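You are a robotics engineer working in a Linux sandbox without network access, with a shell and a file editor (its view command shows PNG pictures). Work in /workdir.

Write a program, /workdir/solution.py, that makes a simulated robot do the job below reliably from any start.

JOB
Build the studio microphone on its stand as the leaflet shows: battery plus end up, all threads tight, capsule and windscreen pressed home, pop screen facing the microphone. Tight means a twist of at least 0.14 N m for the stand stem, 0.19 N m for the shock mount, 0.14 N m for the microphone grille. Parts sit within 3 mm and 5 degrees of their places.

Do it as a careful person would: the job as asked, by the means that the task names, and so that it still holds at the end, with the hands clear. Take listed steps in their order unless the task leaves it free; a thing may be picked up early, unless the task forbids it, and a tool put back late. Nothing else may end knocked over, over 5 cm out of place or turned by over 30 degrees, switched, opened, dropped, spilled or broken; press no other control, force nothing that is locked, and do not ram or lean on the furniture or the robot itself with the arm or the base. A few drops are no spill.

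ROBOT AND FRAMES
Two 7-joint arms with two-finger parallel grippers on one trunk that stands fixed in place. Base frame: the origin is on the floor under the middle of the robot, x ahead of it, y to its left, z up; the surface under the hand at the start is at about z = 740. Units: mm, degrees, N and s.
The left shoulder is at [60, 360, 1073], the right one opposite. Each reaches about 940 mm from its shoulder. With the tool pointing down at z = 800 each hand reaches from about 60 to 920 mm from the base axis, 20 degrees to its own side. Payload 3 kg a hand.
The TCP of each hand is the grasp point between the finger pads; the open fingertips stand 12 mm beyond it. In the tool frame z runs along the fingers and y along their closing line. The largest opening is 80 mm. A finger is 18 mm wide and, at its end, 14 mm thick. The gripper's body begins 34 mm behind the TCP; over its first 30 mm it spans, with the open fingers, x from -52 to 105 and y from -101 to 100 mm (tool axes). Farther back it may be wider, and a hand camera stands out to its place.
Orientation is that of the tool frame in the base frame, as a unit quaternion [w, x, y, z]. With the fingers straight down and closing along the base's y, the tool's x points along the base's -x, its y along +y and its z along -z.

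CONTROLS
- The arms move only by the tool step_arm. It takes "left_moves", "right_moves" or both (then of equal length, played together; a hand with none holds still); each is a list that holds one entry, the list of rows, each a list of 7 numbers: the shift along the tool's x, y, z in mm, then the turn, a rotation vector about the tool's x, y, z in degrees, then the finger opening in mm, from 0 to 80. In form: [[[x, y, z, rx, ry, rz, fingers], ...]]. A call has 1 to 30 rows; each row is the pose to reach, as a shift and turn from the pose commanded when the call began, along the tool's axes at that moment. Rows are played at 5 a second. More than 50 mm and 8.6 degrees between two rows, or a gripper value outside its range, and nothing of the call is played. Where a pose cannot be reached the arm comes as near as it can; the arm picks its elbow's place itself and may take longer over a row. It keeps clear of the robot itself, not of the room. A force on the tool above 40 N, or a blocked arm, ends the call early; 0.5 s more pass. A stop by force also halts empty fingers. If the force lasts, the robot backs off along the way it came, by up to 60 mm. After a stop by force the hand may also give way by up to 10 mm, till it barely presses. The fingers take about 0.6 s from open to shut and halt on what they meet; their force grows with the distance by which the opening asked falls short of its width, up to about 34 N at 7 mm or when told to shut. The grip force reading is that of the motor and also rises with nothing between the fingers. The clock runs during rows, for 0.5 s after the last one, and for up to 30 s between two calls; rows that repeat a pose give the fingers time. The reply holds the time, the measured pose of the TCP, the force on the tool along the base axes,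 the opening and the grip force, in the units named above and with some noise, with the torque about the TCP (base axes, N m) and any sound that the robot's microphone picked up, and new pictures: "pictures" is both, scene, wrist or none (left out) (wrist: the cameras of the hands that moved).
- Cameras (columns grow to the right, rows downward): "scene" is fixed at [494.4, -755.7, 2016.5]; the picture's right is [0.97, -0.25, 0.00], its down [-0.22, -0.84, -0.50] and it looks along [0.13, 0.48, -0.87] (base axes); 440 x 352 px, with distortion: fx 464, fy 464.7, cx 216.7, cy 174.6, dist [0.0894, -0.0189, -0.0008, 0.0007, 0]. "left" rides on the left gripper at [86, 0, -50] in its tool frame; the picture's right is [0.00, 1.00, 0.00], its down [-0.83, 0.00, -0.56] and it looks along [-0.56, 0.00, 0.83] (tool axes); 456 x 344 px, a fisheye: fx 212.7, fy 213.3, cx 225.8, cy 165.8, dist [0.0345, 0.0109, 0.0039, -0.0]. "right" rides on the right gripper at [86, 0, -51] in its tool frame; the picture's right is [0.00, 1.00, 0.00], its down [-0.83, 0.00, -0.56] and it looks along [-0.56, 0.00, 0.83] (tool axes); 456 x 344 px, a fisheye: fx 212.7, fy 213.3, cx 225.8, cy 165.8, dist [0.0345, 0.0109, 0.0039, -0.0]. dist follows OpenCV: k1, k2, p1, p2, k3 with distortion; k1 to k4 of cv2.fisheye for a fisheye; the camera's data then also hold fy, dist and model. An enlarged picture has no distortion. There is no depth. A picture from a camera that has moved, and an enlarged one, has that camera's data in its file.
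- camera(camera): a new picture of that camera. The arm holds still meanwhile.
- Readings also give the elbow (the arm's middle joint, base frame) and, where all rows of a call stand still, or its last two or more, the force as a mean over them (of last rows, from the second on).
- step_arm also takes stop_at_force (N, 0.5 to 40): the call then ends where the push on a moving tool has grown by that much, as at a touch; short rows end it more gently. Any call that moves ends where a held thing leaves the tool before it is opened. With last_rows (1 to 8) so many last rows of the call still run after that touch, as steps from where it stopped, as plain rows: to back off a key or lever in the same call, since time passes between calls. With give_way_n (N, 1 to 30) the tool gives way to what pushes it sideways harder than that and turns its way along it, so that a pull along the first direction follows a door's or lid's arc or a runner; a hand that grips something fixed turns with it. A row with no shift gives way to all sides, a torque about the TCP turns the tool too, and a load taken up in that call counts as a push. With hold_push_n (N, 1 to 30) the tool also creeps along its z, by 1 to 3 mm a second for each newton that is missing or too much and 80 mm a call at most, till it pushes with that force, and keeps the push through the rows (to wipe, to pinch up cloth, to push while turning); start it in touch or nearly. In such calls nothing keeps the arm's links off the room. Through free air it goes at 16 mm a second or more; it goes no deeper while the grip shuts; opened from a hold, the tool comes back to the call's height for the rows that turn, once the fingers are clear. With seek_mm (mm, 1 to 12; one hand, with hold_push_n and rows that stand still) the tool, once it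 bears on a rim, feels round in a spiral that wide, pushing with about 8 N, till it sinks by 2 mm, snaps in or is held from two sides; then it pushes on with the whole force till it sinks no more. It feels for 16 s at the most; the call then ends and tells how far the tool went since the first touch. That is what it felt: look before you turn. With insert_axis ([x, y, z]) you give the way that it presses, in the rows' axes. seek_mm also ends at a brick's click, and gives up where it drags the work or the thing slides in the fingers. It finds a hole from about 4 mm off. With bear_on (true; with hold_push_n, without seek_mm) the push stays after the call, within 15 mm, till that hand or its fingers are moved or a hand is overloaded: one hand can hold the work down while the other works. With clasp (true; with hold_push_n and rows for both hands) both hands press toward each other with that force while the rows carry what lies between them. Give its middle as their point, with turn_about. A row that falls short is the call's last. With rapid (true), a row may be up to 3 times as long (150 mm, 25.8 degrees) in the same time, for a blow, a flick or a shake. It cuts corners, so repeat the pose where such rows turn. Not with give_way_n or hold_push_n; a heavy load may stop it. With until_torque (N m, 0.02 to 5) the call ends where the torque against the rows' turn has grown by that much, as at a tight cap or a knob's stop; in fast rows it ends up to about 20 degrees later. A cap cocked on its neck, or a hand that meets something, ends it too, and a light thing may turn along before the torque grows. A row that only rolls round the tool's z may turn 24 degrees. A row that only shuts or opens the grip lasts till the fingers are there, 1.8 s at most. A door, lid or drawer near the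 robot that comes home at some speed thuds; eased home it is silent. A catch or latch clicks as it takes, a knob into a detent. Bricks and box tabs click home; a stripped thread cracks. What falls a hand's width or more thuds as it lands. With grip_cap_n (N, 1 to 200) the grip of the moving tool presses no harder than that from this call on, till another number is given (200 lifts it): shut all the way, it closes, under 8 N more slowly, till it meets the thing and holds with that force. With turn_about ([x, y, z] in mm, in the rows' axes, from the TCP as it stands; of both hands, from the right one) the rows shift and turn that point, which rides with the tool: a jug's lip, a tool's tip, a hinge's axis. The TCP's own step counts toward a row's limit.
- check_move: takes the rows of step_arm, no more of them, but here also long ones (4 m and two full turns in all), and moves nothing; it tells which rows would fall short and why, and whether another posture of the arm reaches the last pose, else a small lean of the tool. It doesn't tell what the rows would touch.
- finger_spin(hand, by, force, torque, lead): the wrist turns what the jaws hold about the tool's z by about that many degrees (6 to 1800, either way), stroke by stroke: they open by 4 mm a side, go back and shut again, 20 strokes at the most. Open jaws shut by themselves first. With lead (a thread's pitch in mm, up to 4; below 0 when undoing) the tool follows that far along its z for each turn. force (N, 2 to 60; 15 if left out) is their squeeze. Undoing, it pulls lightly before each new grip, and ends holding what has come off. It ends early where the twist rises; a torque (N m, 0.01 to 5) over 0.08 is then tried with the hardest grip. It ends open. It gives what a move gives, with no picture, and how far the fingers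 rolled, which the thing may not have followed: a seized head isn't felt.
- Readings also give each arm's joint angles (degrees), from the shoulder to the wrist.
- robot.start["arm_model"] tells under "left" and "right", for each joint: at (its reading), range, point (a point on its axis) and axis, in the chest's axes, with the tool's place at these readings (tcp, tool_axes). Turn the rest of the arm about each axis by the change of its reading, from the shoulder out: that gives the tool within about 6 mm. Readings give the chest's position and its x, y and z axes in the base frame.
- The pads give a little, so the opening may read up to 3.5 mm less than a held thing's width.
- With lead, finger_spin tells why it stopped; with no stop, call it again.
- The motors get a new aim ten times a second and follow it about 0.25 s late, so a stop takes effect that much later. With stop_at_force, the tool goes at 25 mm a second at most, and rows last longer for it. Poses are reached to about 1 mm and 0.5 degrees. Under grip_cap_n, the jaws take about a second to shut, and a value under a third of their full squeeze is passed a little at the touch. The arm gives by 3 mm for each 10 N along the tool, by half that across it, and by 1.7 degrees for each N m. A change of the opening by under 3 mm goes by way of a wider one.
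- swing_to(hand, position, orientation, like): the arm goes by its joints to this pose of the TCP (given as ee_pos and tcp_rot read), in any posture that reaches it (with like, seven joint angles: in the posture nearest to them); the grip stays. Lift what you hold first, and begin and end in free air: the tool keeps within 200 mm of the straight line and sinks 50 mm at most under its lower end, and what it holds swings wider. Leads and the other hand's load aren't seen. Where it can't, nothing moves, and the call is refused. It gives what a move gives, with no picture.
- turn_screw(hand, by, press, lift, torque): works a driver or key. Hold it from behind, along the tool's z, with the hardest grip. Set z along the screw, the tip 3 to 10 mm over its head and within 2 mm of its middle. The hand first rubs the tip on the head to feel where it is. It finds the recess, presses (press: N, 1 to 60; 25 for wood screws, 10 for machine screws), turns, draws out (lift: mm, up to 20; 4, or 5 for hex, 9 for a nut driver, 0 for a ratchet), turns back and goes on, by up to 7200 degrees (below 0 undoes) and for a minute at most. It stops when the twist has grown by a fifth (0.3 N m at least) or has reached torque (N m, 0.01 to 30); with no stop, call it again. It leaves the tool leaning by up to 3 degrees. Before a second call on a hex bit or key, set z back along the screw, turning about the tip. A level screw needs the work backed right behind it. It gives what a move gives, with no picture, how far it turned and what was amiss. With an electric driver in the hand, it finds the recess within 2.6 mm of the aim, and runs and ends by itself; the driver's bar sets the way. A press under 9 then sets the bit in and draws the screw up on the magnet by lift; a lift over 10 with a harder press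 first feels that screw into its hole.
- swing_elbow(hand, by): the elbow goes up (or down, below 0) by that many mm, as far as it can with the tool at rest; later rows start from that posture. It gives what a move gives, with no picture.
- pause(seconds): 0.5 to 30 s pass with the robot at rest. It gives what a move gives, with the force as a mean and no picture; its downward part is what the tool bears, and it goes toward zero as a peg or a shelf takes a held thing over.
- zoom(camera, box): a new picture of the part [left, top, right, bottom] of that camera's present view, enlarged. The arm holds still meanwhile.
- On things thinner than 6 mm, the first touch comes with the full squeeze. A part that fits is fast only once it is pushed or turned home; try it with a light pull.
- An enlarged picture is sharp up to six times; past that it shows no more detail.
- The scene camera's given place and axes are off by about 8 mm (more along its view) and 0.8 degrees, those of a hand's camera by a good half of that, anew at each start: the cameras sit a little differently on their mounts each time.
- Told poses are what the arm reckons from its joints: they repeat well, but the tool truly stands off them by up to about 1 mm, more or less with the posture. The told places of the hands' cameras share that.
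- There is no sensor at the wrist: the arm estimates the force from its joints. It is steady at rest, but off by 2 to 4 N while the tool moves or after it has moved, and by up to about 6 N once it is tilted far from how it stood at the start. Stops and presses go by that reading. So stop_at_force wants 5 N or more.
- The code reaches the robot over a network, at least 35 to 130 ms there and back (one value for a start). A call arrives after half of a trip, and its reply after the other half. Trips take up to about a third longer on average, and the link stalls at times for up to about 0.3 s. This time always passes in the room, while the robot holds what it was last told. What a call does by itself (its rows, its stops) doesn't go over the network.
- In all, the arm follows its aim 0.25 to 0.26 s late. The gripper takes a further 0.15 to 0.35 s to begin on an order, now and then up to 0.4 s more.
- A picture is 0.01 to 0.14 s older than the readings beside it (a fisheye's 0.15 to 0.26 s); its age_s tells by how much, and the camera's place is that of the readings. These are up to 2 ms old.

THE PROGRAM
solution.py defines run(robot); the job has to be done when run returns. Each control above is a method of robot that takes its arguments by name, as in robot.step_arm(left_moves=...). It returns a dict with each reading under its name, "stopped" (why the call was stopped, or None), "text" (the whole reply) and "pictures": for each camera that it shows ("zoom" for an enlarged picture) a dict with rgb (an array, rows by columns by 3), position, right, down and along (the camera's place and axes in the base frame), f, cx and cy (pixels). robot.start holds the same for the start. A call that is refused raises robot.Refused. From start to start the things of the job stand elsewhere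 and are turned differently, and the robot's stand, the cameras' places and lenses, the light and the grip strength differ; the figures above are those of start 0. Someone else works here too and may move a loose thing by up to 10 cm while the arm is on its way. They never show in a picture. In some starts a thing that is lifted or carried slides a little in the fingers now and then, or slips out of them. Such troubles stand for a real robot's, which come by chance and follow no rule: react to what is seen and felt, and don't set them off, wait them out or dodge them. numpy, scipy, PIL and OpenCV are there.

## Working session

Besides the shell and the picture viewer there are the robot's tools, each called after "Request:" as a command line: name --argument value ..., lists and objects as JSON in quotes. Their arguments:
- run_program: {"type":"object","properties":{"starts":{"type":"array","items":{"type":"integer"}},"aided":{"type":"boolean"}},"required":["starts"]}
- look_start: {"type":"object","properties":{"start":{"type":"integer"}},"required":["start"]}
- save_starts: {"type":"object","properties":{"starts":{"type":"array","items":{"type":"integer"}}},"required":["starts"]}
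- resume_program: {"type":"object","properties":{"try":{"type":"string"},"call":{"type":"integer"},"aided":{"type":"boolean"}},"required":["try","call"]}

Start 0 reads:
clock: 0.0
left_ee_pos: [421.3, 573.7, 1047.9]
left_tcp_rot: [0.0, 0.0, 1.0, 0.001]
left_force: [0.0, 0.0, 0.0]
left_torque: [0.0, 0.0, 0.0]
left_width: 80.0
left_grasp_force: 0.1
left_joint angles: [-31.0, -20.6, 0.4, 144.1, 0.1, 56.5, -30.7]
left_elbow: [31.0, 342.0, 1397.9]
right_ee_pos: [510.0, -442.2, 989.7]
right_tcp_rot: [0.001, 0.0, 1.0, 0.0]
right_force: [0.0, 0.0, 0.0]
right_torque: [0.0, 0.0, 0.0]
right_width: 80.0
right_grasp_force: 0.1
right_joint angles: [-10.7, -9.0, 0.4, 141.9, 0.1, 47.0, -10.4]
right_elbow: [91.2, -364.9, 1398.0]
chest position: [0.1, 0.0, 1073.3]
chest axes: [[1.0, -0.0004, 0.0], [0.0004, 1.0, 0.0], [0.0, 0.0, 1.0]]
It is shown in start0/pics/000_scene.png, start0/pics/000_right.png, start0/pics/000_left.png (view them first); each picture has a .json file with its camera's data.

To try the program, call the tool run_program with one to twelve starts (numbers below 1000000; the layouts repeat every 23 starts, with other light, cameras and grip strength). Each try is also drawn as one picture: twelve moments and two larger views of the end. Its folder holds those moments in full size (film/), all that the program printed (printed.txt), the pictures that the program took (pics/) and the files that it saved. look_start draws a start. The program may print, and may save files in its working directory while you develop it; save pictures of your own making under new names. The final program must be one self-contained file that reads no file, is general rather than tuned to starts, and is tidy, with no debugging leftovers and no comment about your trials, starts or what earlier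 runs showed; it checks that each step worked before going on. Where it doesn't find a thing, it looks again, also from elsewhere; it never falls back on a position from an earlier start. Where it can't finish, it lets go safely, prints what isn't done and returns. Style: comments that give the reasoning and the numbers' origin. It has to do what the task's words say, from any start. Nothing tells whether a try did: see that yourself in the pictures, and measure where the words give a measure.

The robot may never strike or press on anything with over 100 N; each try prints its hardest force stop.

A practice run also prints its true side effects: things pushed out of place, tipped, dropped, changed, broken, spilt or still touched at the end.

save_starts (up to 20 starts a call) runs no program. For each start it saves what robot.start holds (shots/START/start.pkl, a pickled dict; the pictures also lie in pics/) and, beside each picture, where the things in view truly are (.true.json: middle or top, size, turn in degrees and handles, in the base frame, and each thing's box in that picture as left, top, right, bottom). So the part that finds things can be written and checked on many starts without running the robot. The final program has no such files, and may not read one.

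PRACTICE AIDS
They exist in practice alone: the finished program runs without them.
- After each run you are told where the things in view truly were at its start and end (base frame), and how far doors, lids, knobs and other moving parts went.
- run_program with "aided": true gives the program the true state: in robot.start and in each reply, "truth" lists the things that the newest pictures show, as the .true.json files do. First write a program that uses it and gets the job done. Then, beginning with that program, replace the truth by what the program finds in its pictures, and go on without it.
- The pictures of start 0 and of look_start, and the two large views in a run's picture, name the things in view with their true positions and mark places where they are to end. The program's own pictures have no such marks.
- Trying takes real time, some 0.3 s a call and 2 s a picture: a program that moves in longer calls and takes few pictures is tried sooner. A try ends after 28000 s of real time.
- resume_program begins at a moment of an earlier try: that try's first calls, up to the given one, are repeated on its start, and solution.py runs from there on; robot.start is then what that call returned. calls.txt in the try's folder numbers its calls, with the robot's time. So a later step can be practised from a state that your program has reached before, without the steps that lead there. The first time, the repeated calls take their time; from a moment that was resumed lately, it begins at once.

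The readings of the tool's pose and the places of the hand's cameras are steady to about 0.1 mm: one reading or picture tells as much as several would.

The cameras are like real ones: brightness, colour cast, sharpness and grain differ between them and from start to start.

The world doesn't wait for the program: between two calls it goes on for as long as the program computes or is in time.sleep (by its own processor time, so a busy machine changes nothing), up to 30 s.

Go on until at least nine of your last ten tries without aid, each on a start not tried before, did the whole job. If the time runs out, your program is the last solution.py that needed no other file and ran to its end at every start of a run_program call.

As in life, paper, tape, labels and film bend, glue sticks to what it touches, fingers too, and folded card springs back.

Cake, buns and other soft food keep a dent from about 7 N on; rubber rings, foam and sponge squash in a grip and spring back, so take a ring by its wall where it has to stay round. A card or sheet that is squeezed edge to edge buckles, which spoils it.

```bash
cd /workdir; ls -laR . | head -50; nproc; free -g; python3 -c "import numpy, scipy, cv2, PIL; print(numpy.__version__, scipy.__version__, cv2.__version__, PIL.__version__)"; for f in start0/pics/*.json; do echo $f; cat $f; echo; done
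```

```text
.:
total 16
drwxr-xr-x  4 agent agent 4096 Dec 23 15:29 .
drwxr-xr-x 22 root  root  4096 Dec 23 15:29 ..
drwxr-xr-x  2 agent agent 4096 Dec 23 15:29 pics
drwxr-xr-x  3 agent agent 4096 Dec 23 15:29 start0

./pics:
total 8
drwxr-xr-x 2 agent agent 4096 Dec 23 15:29 .
drwxr-xr-x 4 agent agent 4096 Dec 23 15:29 ..

./start0:
total 12
drwxr-xr-x 3 agent agent 4096 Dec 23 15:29 .
drwxr-xr-x 4 agent agent 4096 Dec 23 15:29 ..
drwxr-xr-x 2 agent agent 4096 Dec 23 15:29 pics

./start0/pics:
total 672
drwxr-xr-x 2 agent agent   4096 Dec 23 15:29 .
drwxr-xr-x 3 agent agent   4096 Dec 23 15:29 ..
-rw-r--r-- 1 agent agent    264 Jan  1  1970 000_left.json
-rw-r--r-- 1 agent agent 222430 Jan  1  1970 000_left.png
-rw-r--r-- 1 agent agent    269 Jan  1  1970 000_right.json
-rw-r--r-- 1 agent agent 211412 Jan  1  1970 000_right.png
-rw-r--r-- 1 agent agent    275 Jan  1  1970 000_scene.json
-rw-r--r-- 1 agent agent 228015 Jan  1  1970 000_scene.png
2
               total        used        free      shared  buff/cache   available
Mem:               3           0           3           0           0           3
Swap:              0           0           0
2.3.5 1.16.1 4.12.0 12.3.0
start0/pics/000_left.json
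{"position": [334.9, 573.5, 1098.8], "right": [0.001, 1.0, 0.0006], "down": [0.8265, -0.0011, 0.563], "along": [0.563, -0.0001, -0.8265], "f": 212.7, "cx": 225.8, "cy": 165.8, "fy": 213.3, "dist": [0.0345, 0.0109, 0.0039, -0.0], "model": "fisheye", "age_s": 0.197}
start0/pics/000_right.json
{"position": [424.7, -440.8, 1039.9], "right": [0.0012, 1.0, -0.0012], "down": [0.8258, -0.0003, 0.5639], "along": [0.5639, -0.0017, -0.8258], "f": 212.7, "cx": 225.8, "cy": 165.8, "fy": 213.3, "dist": [0.0345, 0.0109, 0.0039, -0.0], "model": "fisheye", "age_s": 0.177}
start0/pics/000_scene.json
{"position": [494.4, -755.7, 2016.5], "right": [0.9678, -0.2518, 0.0], "down": [-0.2185, -0.8398, -0.4971], "along": [0.1252, 0.481, -0.8677], "f": 464.0, "cx": 216.7, "cy": 174.6, "fy": 464.7, "dist": [0.0894, -0.0189, -0.0008, 0.0007, 0], "model": "radial", "age_s": 0.032}
```

View /workdir/start0/pics/000_scene.png

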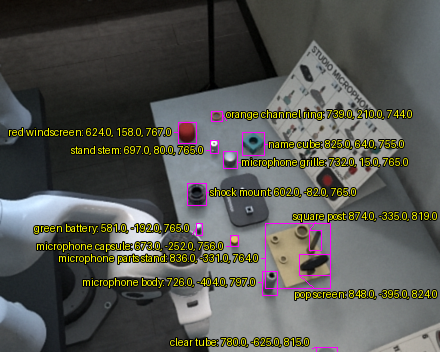

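View /workdir/start0/pics/000_right.png

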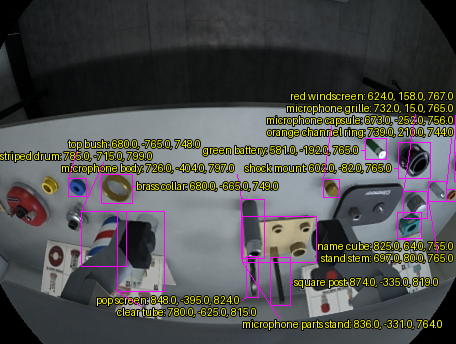

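View /workdir/start0/pics/000_left.png

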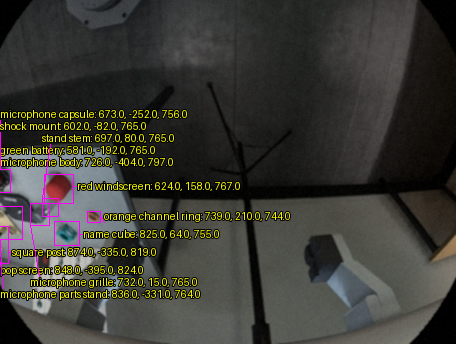

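Request:
save_starts --starts '[0,1,2,3,4,5,6,7,8,9,10,11,12,13,14,15,16,17,18,19]'

```text
shots/0: start.pkl, pics/000_scene.true.json, pics/000_right.true.json, pics/000_left.true.json
shots/1: start.pkl, pics/000_scene.true.json, pics/000_right.true.json, pics/000_left.true.json
shots/2: start.pkl, pics/000_scene.true.json, pics/000_right.true.json, pics/000_left.true.json
shots/3: start.pkl, pics/000_scene.true.json, pics/000_right.true.json, pics/000_left.true.json
shots/4: start.pkl, pics/000_scene.true.json, pics/000_right.true.json, pics/000_left.true.json
shots/5: start.pkl, pics/000_scene.true.json, pics/000_right.true.json, pics/000_left.true.json
shots/6: start.pkl, pics/000_scene.true.json, pics/000_right.true.json, pics/000_left.true.json
shots/7: start.pkl, pics/000_scene.true.json, pics/000_right.true.json, pics/000_left.true.json
shots/8: start.pkl, pics/000_scene.true.json, pics/000_right.true.json, pics/000_left.true.json
shots/9: start.pkl, pics/000_scene.true.json, pics/000_right.true.json, pics/000_left.true.json
shots/10: start.pkl, pics/000_scene.true.json, pics/000_right.true.json, pics/000_left.true.json
shots/11: start.pkl, pics/000_scene.true.json, pics/000_right.true.json, pics/000_left.true.json
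shots/12: start.pkl, pics/000_scene.true.json, pics/000_right.true.json, pics/000_left.true.json
shots/13: start.pkl, pics/000_scene.true.json, pics/000_right.true.json, pics/000_left.true.json
shots/14: start.pkl, pics/000_scene.true.json, pics/000_right.true.json, pics/000_left.true.json
shots/15: start.pkl, pics/000_scene.true.json, pics/000_right.true.json, pics/000_left.true.json
shots/16: start.pkl, pics/000_scene.true.json, pics/000_right.true.json, pics/000_left.true.json
shots/17: start.pkl, pics/000_scene.true.json, pics/000_right.true.json, pics/000_left.true.json
shots/18: start.pkl, pics/000_scene.true.json, pics/000_right.true.json, pics/000_left.true.json
shots/19: start.pkl, pics/000_scene.true.json, pics/000_right.true.json, pics/000_left.true.json
```

Request:
look_start --start 1

```text
clock: 0.0
left_ee_pos: [606.5, 213.8, 1064.1]
left_tcp_rot: [0.0, 0.0, 1.0, 0.0]
left_force: [0.0, 0.0, 0.0]
left_torque: [0.0, 0.0, 0.0]
left_width: 80.0
left_grasp_force: 0.1
left_joint angles: [9.7, 3.4, 5.3, 115.4, -0.4, 61.2, 15.2]
left_elbow: [158.0, 334.9, 1384.0]
right_ee_pos: [483.5, -273.9, 1074.1]
right_tcp_rot: [0.001, 0.001, 1.0, 0.0]
right_force: [0.0, 0.0, 0.0]
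right_torque: [0.0, 0.0, 0.0]
right_width: 80.0
right_grasp_force: 0.1
right_joint angles: [5.6, -20.2, 5.5, 139.5, 2.2, 60.5, 9.8]
right_elbow: [27.0, -354.9, 1398.0]
chest position: [-0.0, -0.0, 1073.3]
chest axes: [[1.0, -0.0004, 0.0], [0.0004, 1.0, 0.0], [0.0, 0.0, 1.0]]
pictures: runs/002_start1/pics/000_scene.png, runs/002_start1/pics/000_right.png, runs/002_start1/pics/000_left.png
```

```bash
cd /workdir; ls shots/0 shots/0/pics; cat shots/0/pics/000_scene.true.json; echo; cat shots/0/pics/000_right.true.json | head -c 6000; python3 -c "
import pickle
s=pickle.load(open('shots/0/start.pkl','rb'))
for k,v in s.items():
    if k=='pictures':
        for c,p in v.items(): print(c,{a:(b if a!='rgb' else b.shape) for a,b in p.items()})
    else: print(k,repr(v))
"
```

```text
shots/0:
pics
start.pkl

shots/0/pics:
000_left.json
000_left.png
000_left.true.json
000_right.json
000_right.png
000_right.true.json
000_scene.json
000_scene.png
000_scene.true.json
{"time_s": 0.0, "things": [{"name": "microphone body", "centre": [726.0, -404.0, 797.0], "size": [30.0, 30.0, 115.0], "yaw": 158.0, "tilt": 0, "foot_top_z": [740.0, 855.0], "box": [262, 271, 277, 295]}, {"name": "name cube", "centre": [825.0, 64.0, 755.0], "size": [50.0, 50.0, 30.0], "yaw": 27.0, "tilt": 0, "foot_top_z": [740.0, 770.0], "box": [242, 132, 264, 155]}, {"name": "green battery", "centre": [581.0, -192.0, 765.0], "size": [14.0, 14.0, 50.0], "yaw": -91.0, "tilt": 0, "foot_top_z": [740.0, 790.0], "box": [196, 223, 202, 235]}, {"name": "orange channel ring", "centre": [739.0, 210.0, 744.0], "size": [34.0, 34.0, 9.0], "yaw": -90.0, "tilt": 0, "foot_top_z": [740.0, 749.0], "box": [211, 111, 222, 121]}, {"name": "square post", "centre": [874.0, -335.0, 819.0], "size": [10.0, 10.0, 140.0], "yaw": -86.0, "tilt":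 0, "foot_top_z": [749.0, 889.0], "box": [309, 230, 321, 250]}, {"name": "pop screen", "centre": [848.0, -395.0, 824.0], "size": [17.0, 80.0, 106.0], "yaw": -86.0, "tilt": 0, "foot_top_z": [771.0, 877.0], "box": [299, 254, 330, 275]}, {"name": "stand stem", "centre": [697.0, 80.0, 765.0], "size": [22.0, 22.0, 51.0], "yaw": 105.0, "tilt": 0, "foot_top_z": [740.0, 791.0], "box": [210, 140, 218, 153]}, {"name": "shock mount", "centre": [602.0, -82.0, 765.0], "size": [59.0, 59.0, 50.0], "yaw": -4.0, "tilt": 0, "foot_top_z": [740.0, 790.0], "box": [187, 183, 206, 205]}, {"name": "microphone capsule", "centre": [673.0, -252.0, 756.0], "size": [23.0, 23.0, 32.0], "yaw": -100.0, "tilt": 0, "foot_top_z": [740.0, 772.0], "box": [230, 235, 238, 246]}, {"name": "microphone grille", "centre": [732.0, 15.0, 765.0], "size": [42.0, 42.0, 50.0], "yaw": -170.0, "tilt": 0, "foot_top_z": [740.0, 790.0], "box": [223, 151, 237, 168]}, {"name": "red windscreen", "centre": [624.0, 158.0, 767.0], "size": [57.0, 57.0, 54.0], "yaw": 42.0, "tilt": 0, "foot_top_z": [740.0, 794.0], "box": [178, 122, 196, 143]}, {"name": "brass collar", "centre": [680.0, -665.0, 749.0], "size": [59.0, 59.0, 18.0], "yaw": -90.0, "tilt": 0, "foot_top_z": [740.0, 758.0]}, {"name": "clear tube", "centre": [780.0, -625.0, 815.0], "size": [50.0, 50.0, 150.0], "yaw": -90.0, "tilt": 0, "foot_top_z": [740.0, 889.0], "box": [316, 347, 337, 354]}, {"name": "microphone parts stand", "centre": [836.0, -331.0, 764.0], "size": [160.0, 135.0, 49.0], "yaw": -86.0, "tilt": 0, "foot_top_z": [740.0, 789.0], "box": [265, 223, 330, 288]}, {"name": "striped drum", "centre": [785.0, -715.0, 799.0], "size": [38.0, 38.0, 118.0], "yaw": -90.0, "tilt": 0, "foot_top_z": [740.0, 858.0]}, {"name": "top bush", "centre": [680.0, -765.0, 748.0], "size":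 [38.0, 38.0, 16.0], "yaw": -90.0, "tilt": 0, "foot_top_z": [740.0, 756.0]}]}
{"time_s": 0.0, "things": [{"name": "microphone body", "centre": [726.0, -404.0, 797.0], "size": [30.0, 30.0, 115.0], "yaw": 158.0, "tilt": 0, "foot_top_z": [740.0, 855.0], "box": [241, 199, 264, 258]}, {"name": "name cube", "centre": [825.0, 64.0, 755.0], "size": [50.0, 50.0, 30.0], "yaw": 27.0, "tilt": 0, "foot_top_z": [740.0, 770.0], "box": [397, 212, 421, 238]}, {"name": "green battery", "centre": [581.0, -192.0, 765.0], "size": [14.0, 14.0, 50.0], "yaw": -91.0, "tilt": 0, "foot_top_z": [740.0, 790.0], "box": [365, 138, 386, 159]}, {"name": "orange channel ring", "centre": [739.0, 210.0, 744.0], "size": [34.0, 34.0, 9.0], "yaw": -90.0, "tilt": 0, "foot_top_z": [740.0, 749.0], "box": [446, 189, 456, 201]}, {"name": "square post", "centre": [874.0, -335.0, 819.0], "size": [10.0, 10.0, 140.0], "yaw": -86.0, "tilt": 0, "foot_top_z": [749.0, 889.0], "box": [270, 257, 290, 305]}, {"name": "pop screen", "centre": [848.0, -395.0, 824.0], "size": [17.0, 80.0, 106.0], "yaw": -86.0, "tilt": 0, "foot_top_z": [771.0, 877.0], "box": [246, 256, 258, 297]}, {"name": "stand stem", "centre": [697.0, 80.0, 765.0], "size": [22.0, 22.0, 51.0], "yaw": 105.0, "tilt": 0, "foot_top_z": [740.0, 791.0], "box": [428, 181, 446, 201]}, {"name": "shock mount", "centre": [602.0, -82.0, 765.0], "size": [59.0, 59.0, 50.0], "yaw": -4.0, "tilt": 0, "foot_top_z": [740.0, 790.0], "box": [398, 142, 430, 178]}, {"name": "microphone capsule", "centre": [673.0, -252.0, 756.0], "size": [23.0, 23.0, 32.0], "yaw": -100.0, "tilt": 0, "foot_top_z": [740.0, 772.0], "box": [323, 179, 339, 197]}, {"name": "microphone grille", "centre": [732.0, 15.0, 765.0], "size": [42.0, 42.0, 50.0], "yaw": -170.0, "tilt": 0, "foot_top_z": [740.0, 790.0],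 "box": [403, 191, 427, 218]}, {"name": "red windscreen", "centre": [624.0, 158.0, 767.0], "size": [57.0, 57.0, 54.0], "yaw": 42.0, "tilt": 0, "foot_top_z": [740.0, 794.0], "box": [454, 152, 480, 181]}, {"name": "brass collar", "centre": [680.0, -665.0, 749.0], "size": [59.0, 59.0, 18.0], "yaw": -90.0, "tilt": 0, "foot_top_z": [740.0, 758.0], "box": [101, 174, 132, 203]}, {"name": "clear tube", "centre": [780.0, -625.0, 815.0], "size": [50.0, 50.0, 150.0], "yaw": -90.0, "tilt": 0, "foot_top_z": [740.0, 889.0], "box": [117, 211, 164, 291]}, {"name": "microphone parts stand", "centre": [836.0, -331.0, 764.0], "size": [160.0, 135.0, 49.0], "yaw": -86.0, "tilt": 0, "foot_top_z": [740.0, 789.0], "box": [242, 216, 316, 262]}, {"name": "striped drum", "centre": [785.0, -715.0, 799.0], "size": [38.0, 38.0, 118.0], "yaw": -90.0, "tilt": 0, "foot_top_z": [740.0, 858.0], "box": [81, 211, 126, 266]}, {"name": "top bush", "centre": [680.0, -765.0, 748.0], "size": [38.0, 38.0, 16.0], "yaw": -90.0, "tilt": 0, "foot_top_z": [740.0, 756.0], "box": [68, 178, 86, 196]}]}stopped None
text 'clock: 0.0\nleft_ee_pos: [421.3, 573.7, 1047.9]\nleft_tcp_rot: [0.0, 0.0, 1.0, 0.001]\nleft_force: [0.0, 0.0, 0.0]\nleft_torque: [0.0, 0.0, 0.0]\nleft_width: 80.0\nleft_grasp_force: 0.1\nleft_joint angles: [-31.0, -20.6, 0.4, 144.1, 0.1, 56.5, -30.7]\nleft_elbow: [31.0, 342.0, 1397.9]\nright_ee_pos: [510.0, -442.2, 989.7]\nright_tcp_rot: [0.001, 0.0, 1.0, 0.0]\nright_force: [0.0, 0.0, 0.0]\nright_torque: [0.0, 0.0, 0.0]\nright_width: 80.0\nright_grasp_force: 0.1\nright_joint angles: [-10.7, -9.0, 0.4, 141.9, 0.1, 47.0, -10.4]\nright_elbow: [91.2, -364.9, 1398.0]\nchest position: [0.1, 0.0, 1073.3]\nchest axes: [[1.0, -0.0004, 0.0], [0.0004, 1.0, 0.0], [0.0, 0.0, 1.0]]'
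clock 0.0
left_ee_pos [421.3, 573.7, 1047.9]
left_tcp_rot [0.0, 0.0, 1.0, 0.001]
left_force [0.0, 0.0, 0.0]
left_torque [0.0, 0.0, 0.0]
left_width 80.0
left_grasp_force 0.1
left_joint angles [-31.0, -20.6, 0.4, 144.1, 0.1, 56.5, -30.7]
left_elbow [31.0, 342.0, 1397.9]
right_ee_pos [510.0, -442.2, 989.7]
right_tcp_rot [0.001, 0.0, 1.0, 0.0]
right_force [0.0, 0.0, 0.0]
right_torque [0.0, 0.0, 0.0]
right_width 80.0
right_grasp_force 0.1
right_joint angles [-10.7, -9.0, 0.4, 141.9, 0.1, 47.0, -10.4]
right_elbow [91.2, -364.9, 1398.0]
chest position [0.1, 0.0, 1073.3]
chest axes [[1.0, -0.0004, 0.0], [0.0004, 1.0, 0.0], [0.0, 0.0, 1.0]]
scene {'position': array([ 494.4, -755.7, 2016.5]), 'right': array([ 0.9678, -0.2518,  0.    ]), 'down': array([-0.2185, -0.8398, -0.4971]), 'along': array([ 0.1252,  0.481 , -0.8677]), 'f': 464.0, 'cx': 216.7, 'cy': 174.6, 'fy': 464.7, 'dist': array([ 0.0894, -0.0189, -0.0008,  0.0007,  0.    ]), 'model': 'radial', 'age_s': 0.032, 'rgb': (352, 440, 3)}
right {'position': array([ 424.7, -440.8, 1039.9]), 'right': array([ 0.0012,  1.    , -0.0012]), 'down': array([ 8.258e-01, -3.000e-04,  5.639e-01]), 'along': array([ 0.5639, -0.0017, -0.8258]), 'f': 212.7, 'cx': 225.8, 'cy': 165.8, 'fy': 213.3, 'dist': array([ 0.0345,  0.0109,  0.0039, -0.    ]), 'model': 'fisheye', 'age_s': 0.177, 'rgb': (344, 456, 3)}
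left {'position': array([ 334.9,  573.5, 1098.8]), 'right': array([1.e-03, 1.e+00, 6.e-04]), 'down': array([ 0.8265, -0.0011,  0.563 ]), 'along': array([ 5.630e-01, -1.000e-04, -8.265e-01]), 'f': 212.7, 'cx': 225.8, 'cy': 165.8, 'fy': 213.3, 'dist': array([ 0.0345,  0.0109,  0.0039, -0.    ]), 'model': 'fisheye', 'age_s': 0.197, 'rgb': (344, 456, 3)}
arm_model {'left': {'at': [-31.0, -20.65, 0.38, 144.12, 0.07, 56.5, -30.7], 'range': [[-164.0, 164.0], [-99.0, 99.0], [-164.0, 164.0], [6.0, 174.0], [-164.0, 164.0], [-33.0, 179.0], [-209.0, 119.0]], 'point': [[60.0, 360.0, 0.0], [60.0, 360.0, 0.0], [-35.5, 302.6, 295.7], [30.9, 341.9, 324.8], [345.5, 528.7, 181.8], [345.5, 528.7, 181.8], [421.1, 573.7, 74.9]], 'axis': [[0.0, 0.0, -1.0], [-0.5151, 0.8572, 0.0], [0.3022, 0.1816, -0.9358], [-0.5098, 0.8603, 0.0023], [-0.717, -0.4263, 0.5515], [-0.5103, 0.86, 0.0013], [0.0002, -0.0014, 1.0]], 'slides': [False, False, False, False, False, False, False], 'tcp': [421.1, 573.9, -25.1], 'tool_axes': [[-1.0, 0.0002, 0.0002], [0.0002, 1.0, 0.0014], [-0.0002, 0.0014, -1.0]]}, 'right': {'at': [-10.7, -9.02, 0.38, 141.94, 0.08, 47.03, -10.37], 'range': [[-164.0, 164.0], [-99.0, 99.0], [-164.0, 164.0], [6.0, 174.0], [-164.0, 164.0], [-33.0, 179.0], [-209.0, 119.0]], 'point': [[60.0, -360.0, 0.0], [60.0, -360.0, 0.0], [11.3, -350.8, 312.1], [91.5, -365.4, 325.0], [423.3, -426.1, 124.0], [423.3, -426.1, 124.0], [510.0, -442.0, 17.0]], 'axis': [[0.0, 0.0, 1.0], [0.1857, 0.9826, 0.0], [-0.1541, 0.0291, 0.9876], [0.1793, 0.9838, -0.001], [0.7203, -0.132, -0.681], [0.1802, 0.9836, -0.0001], [0.0009, -0.0002, -1.0]], 'slides': [False, False, False, False, False, False, False], 'tcp': [510.1, -442.0, -83.0], 'tool_axes': [[-1.0, 0.0002, -0.0009], [0.0002, 1.0, -0.0002], [0.0009, -0.0002, -1.0]]}}
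```

Request:
save_starts --starts '[20,21,22,23,24,25,26,27,28,29,30,31,32,33,34,35,36,37,38,39]'

```text
shots/20: start.pkl, pics/000_scene.true.json, pics/000_right.true.json, pics/000_left.true.json
shots/21: start.pkl, pics/000_scene.true.json, pics/000_right.true.json, pics/000_left.true.json
shots/22: start.pkl, pics/000_scene.true.json, pics/000_right.true.json, pics/000_left.true.json
shots/23: start.pkl, pics/000_scene.true.json, pics/000_right.true.json, pics/000_left.true.json
shots/24: start.pkl, pics/000_scene.true.json, pics/000_right.true.json, pics/000_left.true.json
shots/25: start.pkl, pics/000_scene.true.json, pics/000_right.true.json, pics/000_left.true.json
shots/26: start.pkl, pics/000_scene.true.json, pics/000_right.true.json, pics/000_left.true.json
shots/27: start.pkl, pics/000_scene.true.json, pics/000_right.true.json, pics/000_left.true.json
shots/28: start.pkl, pics/000_scene.true.json, pics/000_right.true.json, pics/000_left.true.json
shots/29: start.pkl, pics/000_scene.true.json, pics/000_right.true.json, pics/000_left.true.json
shots/30: start.pkl, pics/000_scene.true.json, pics/000_right.true.json, pics/000_left.true.json
shots/31: start.pkl, pics/000_scene.true.json, pics/000_right.true.json, pics/000_left.true.json
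shots/32: start.pkl, pics/000_scene.true.json, pics/000_right.true.json, pics/000_left.true.json
shots/33: start.pkl, pics/000_scene.true.json, pics/000_right.true.json, pics/000_left.true.json
shots/34: start.pkl, pics/000_scene.true.json, pics/000_right.true.json, pics/000_left.true.json
shots/35: start.pkl, pics/000_scene.true.json, pics/000_right.true.json, pics/000_left.true.json
shots/36: start.pkl, pics/000_scene.true.json, pics/000_right.true.json, pics/000_left.true.json
shots/37: start.pkl, pics/000_scene.true.json, pics/000_right.true.json, pics/000_left.true.json
shots/38: start.pkl, pics/000_scene.true.json, pics/000_right.true.json, pics/000_left.true.json
shots/39: start.pkl, pics/000_scene.true.json, pics/000_right.true.json, pics/000_left.true.json
```

```bash
cd /workdir; mkdir -p tmp; cat > tmp/m.py <<'E'
import pickle, numpy as np, cv2, json
ims=[]
for s in range(24):
    d=pickle.load(open(f'shots/{s}/start.pkl','rb'))
    im=d['pictures']['scene']['rgb'].copy()
    cv2.putText(im,str(s),(5,20),0,0.7,(255,255,0),2)
    ims.append(cv2.resize(im,(440,352)))
    print(s,d['pictures']['scene']['rgb'].shape,d['pictures']['scene']['position'],d['left_ee_pos'],d['right_ee_pos'],d['chest position'], d['pictures']['right']['rgb'].shape, d['pictures']['right']['f'])
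for k in range(2):
    m=np.vstack([np.hstack(ims[k*12+r*4:k*12+r*4+4]) for r in range(3)])
    cv2.imwrite(f'tmp/scenes{k}.png',m[...,::-1])
E
python3 tmp/m.py
```

```text
0 (352, 440, 3) [ 494.4 -755.7 2016.5] [421.3, 573.7, 1047.9] [510.0, -442.2, 989.7] [0.1, 0.0, 1073.3] (344, 456, 3) 212.7
1 (352, 440, 3) [ 522.2 -746.7 1418.6] [606.5, 213.8, 1064.1] [483.5, -273.9, 1074.1] [-0.0, -0.0, 1073.3] (344, 456, 3) 212.7
2 (352, 440, 3) [ 490.3  326.8 1725.9] [584.8, 217.6, 1050.2] [652.7, -220.7, 1069.4] [-0.0, -0.0, 1072.9] (344, 456, 3) 212.7
3 (352, 440, 3) [ 217.  1081.6 1527.5] [514.5, 184.4, 1072.9] [588.7, -260.3, 990.7] [0.1, 0.1, 1072.9] (344, 456, 3) 212.7
4 (352, 440, 3) [ 240.8 -804.2 1674.1] [668.4, 120.2, 1064.0] [328.8, -682.5, 999.0] [0.1, 0.3, 1073.0] (344, 456, 3) 212.7
5 (352, 440, 3) [ 593.7  710.8 1396.6] [603.8, 134.5, 1047.4] [440.2, -317.5, 1066.2] [0.3, -0.1, 1072.8] (344, 456, 3) 212.7
6 (352, 440, 3) [ 521.2  637.7 1484.9] [483.4, 266.2, 1058.4] [468.4, -213.0, 1078.8] [0.2, 0.1, 1072.9] (344, 456, 3) 212.7
7 (352, 440, 3) [ 594.2  620.  1596.7] [488.7, 211.8, 1081.1] [506.1, -236.3, 1007.0] [0.1, -0.1, 1073.0] (344, 456, 3) 212.7
8 (352, 440, 3) [ 349.2  922.7 1741.9] [620.8, 144.1, 1071.6] [553.8, -297.8, 1038.7] [0.1, -0.0, 1073.0] (344, 456, 3) 212.7
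9 (352, 440, 3) [ 316.   662.1 1507.7] [648.9, 177.6, 1068.6] [549.1, -411.2, 1011.0] [0.1, 0.1, 1073.0] (344, 456, 3) 212.7
10 (352, 440, 3) [ 486.  -797.3 1429. ] [629.7, 172.9, 1023.2] [487.0, -248.0, 981.8] [0.1, 0.1, 1073.0] (344, 456, 3) 212.7
11 (352, 440, 3) [ 260.1  751.  1377.9] [642.0, 204.7, 1032.8] [594.7, -283.7, 980.7] [0.0, -0.1, 1072.9] (344, 456, 3) 212.7
12 (352, 440, 3) [ 663.5 -559.6 1476.8] [559.6, 236.6, 1081.9] [557.3, -213.2, 1075.5] [0.1, -0.0, 1073.0] (344, 456, 3) 212.7
13 (352, 440, 3) [ 408.3  989.3 1603.4] [528.3, 209.9, 1072.8] [558.5, -173.7, 999.6] [-0.1, 0.0, 1073.1] (344, 456, 3) 212.7
14 (352, 440, 3) [ 149.9  879.6 1943.6] [382.5, 628.7, 1000.2] [544.9, -309.7, 1084.2] [0.0, -0.1, 1073.1] (344, 456, 3) 212.7
15 (352, 440, 3) [ 489.5  -85.  1763.7] [561.1, 348.6, 1023.6] [586.1, -179.1, 1017.7] [0.1, 0.0, 1072.9] (344, 456, 3) 212.7
16 (352, 440, 3) [ -79.4 -726.9 2164.6] [579.9, 149.0, 1030.4] [471.5, -282.3, 1061.8] [-0.1, -0.1, 1073.0] (344, 456, 3) 212.7
17 (352, 440, 3) [  63.2  691.7 1176.9] [600.6, 133.5, 1082.5] [511.0, -254.6, 983.5] [-0.0, -0.0, 1073.0] (344, 456, 3) 212.7
18 (352, 440, 3) [ 495.5  797.4 1382.5] [526.3, 248.1, 1010.5] [549.0, -307.4, 998.5] [-0.1, 0.1, 1073.0] (344, 456, 3) 212.7
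19 (352, 440, 3) [ 490.2  613.2 1613.1] [509.8, 196.8, 1009.1] [630.4, -253.3, 1027.5] [0.0, 0.1, 1073.0] (344, 456, 3) 212.7
20 (352, 440, 3) [ 668.4  804.3 1461.8] [540.9, 317.1, 1003.2] [630.6, -206.3, 1054.1] [0.1, 0.0, 1073.1] (344, 456, 3) 212.7
21 (352, 440, 3) [ 342.6  796.6 1903.1] [467.5, 283.8, 1062.5] [566.3, -186.4, 1056.2] [0.1, 0.1, 1073.1] (344, 456, 3) 212.7
22 (352, 440, 3) [ 491.8  578.9 1587. ] [520.0, 138.8, 1081.0] [497.4, -269.7, 1050.4] [0.1, 0.2, 1073.2] (344, 456, 3) 212.7
23 (352, 440, 3) [ 385.9 -995.8 1677. ] [644.1, 139.6, 1047.4] [435.7, -343.6, 1068.1] [-0.2, -0.0, 1073.0] (344, 456, 3) 212.7
```

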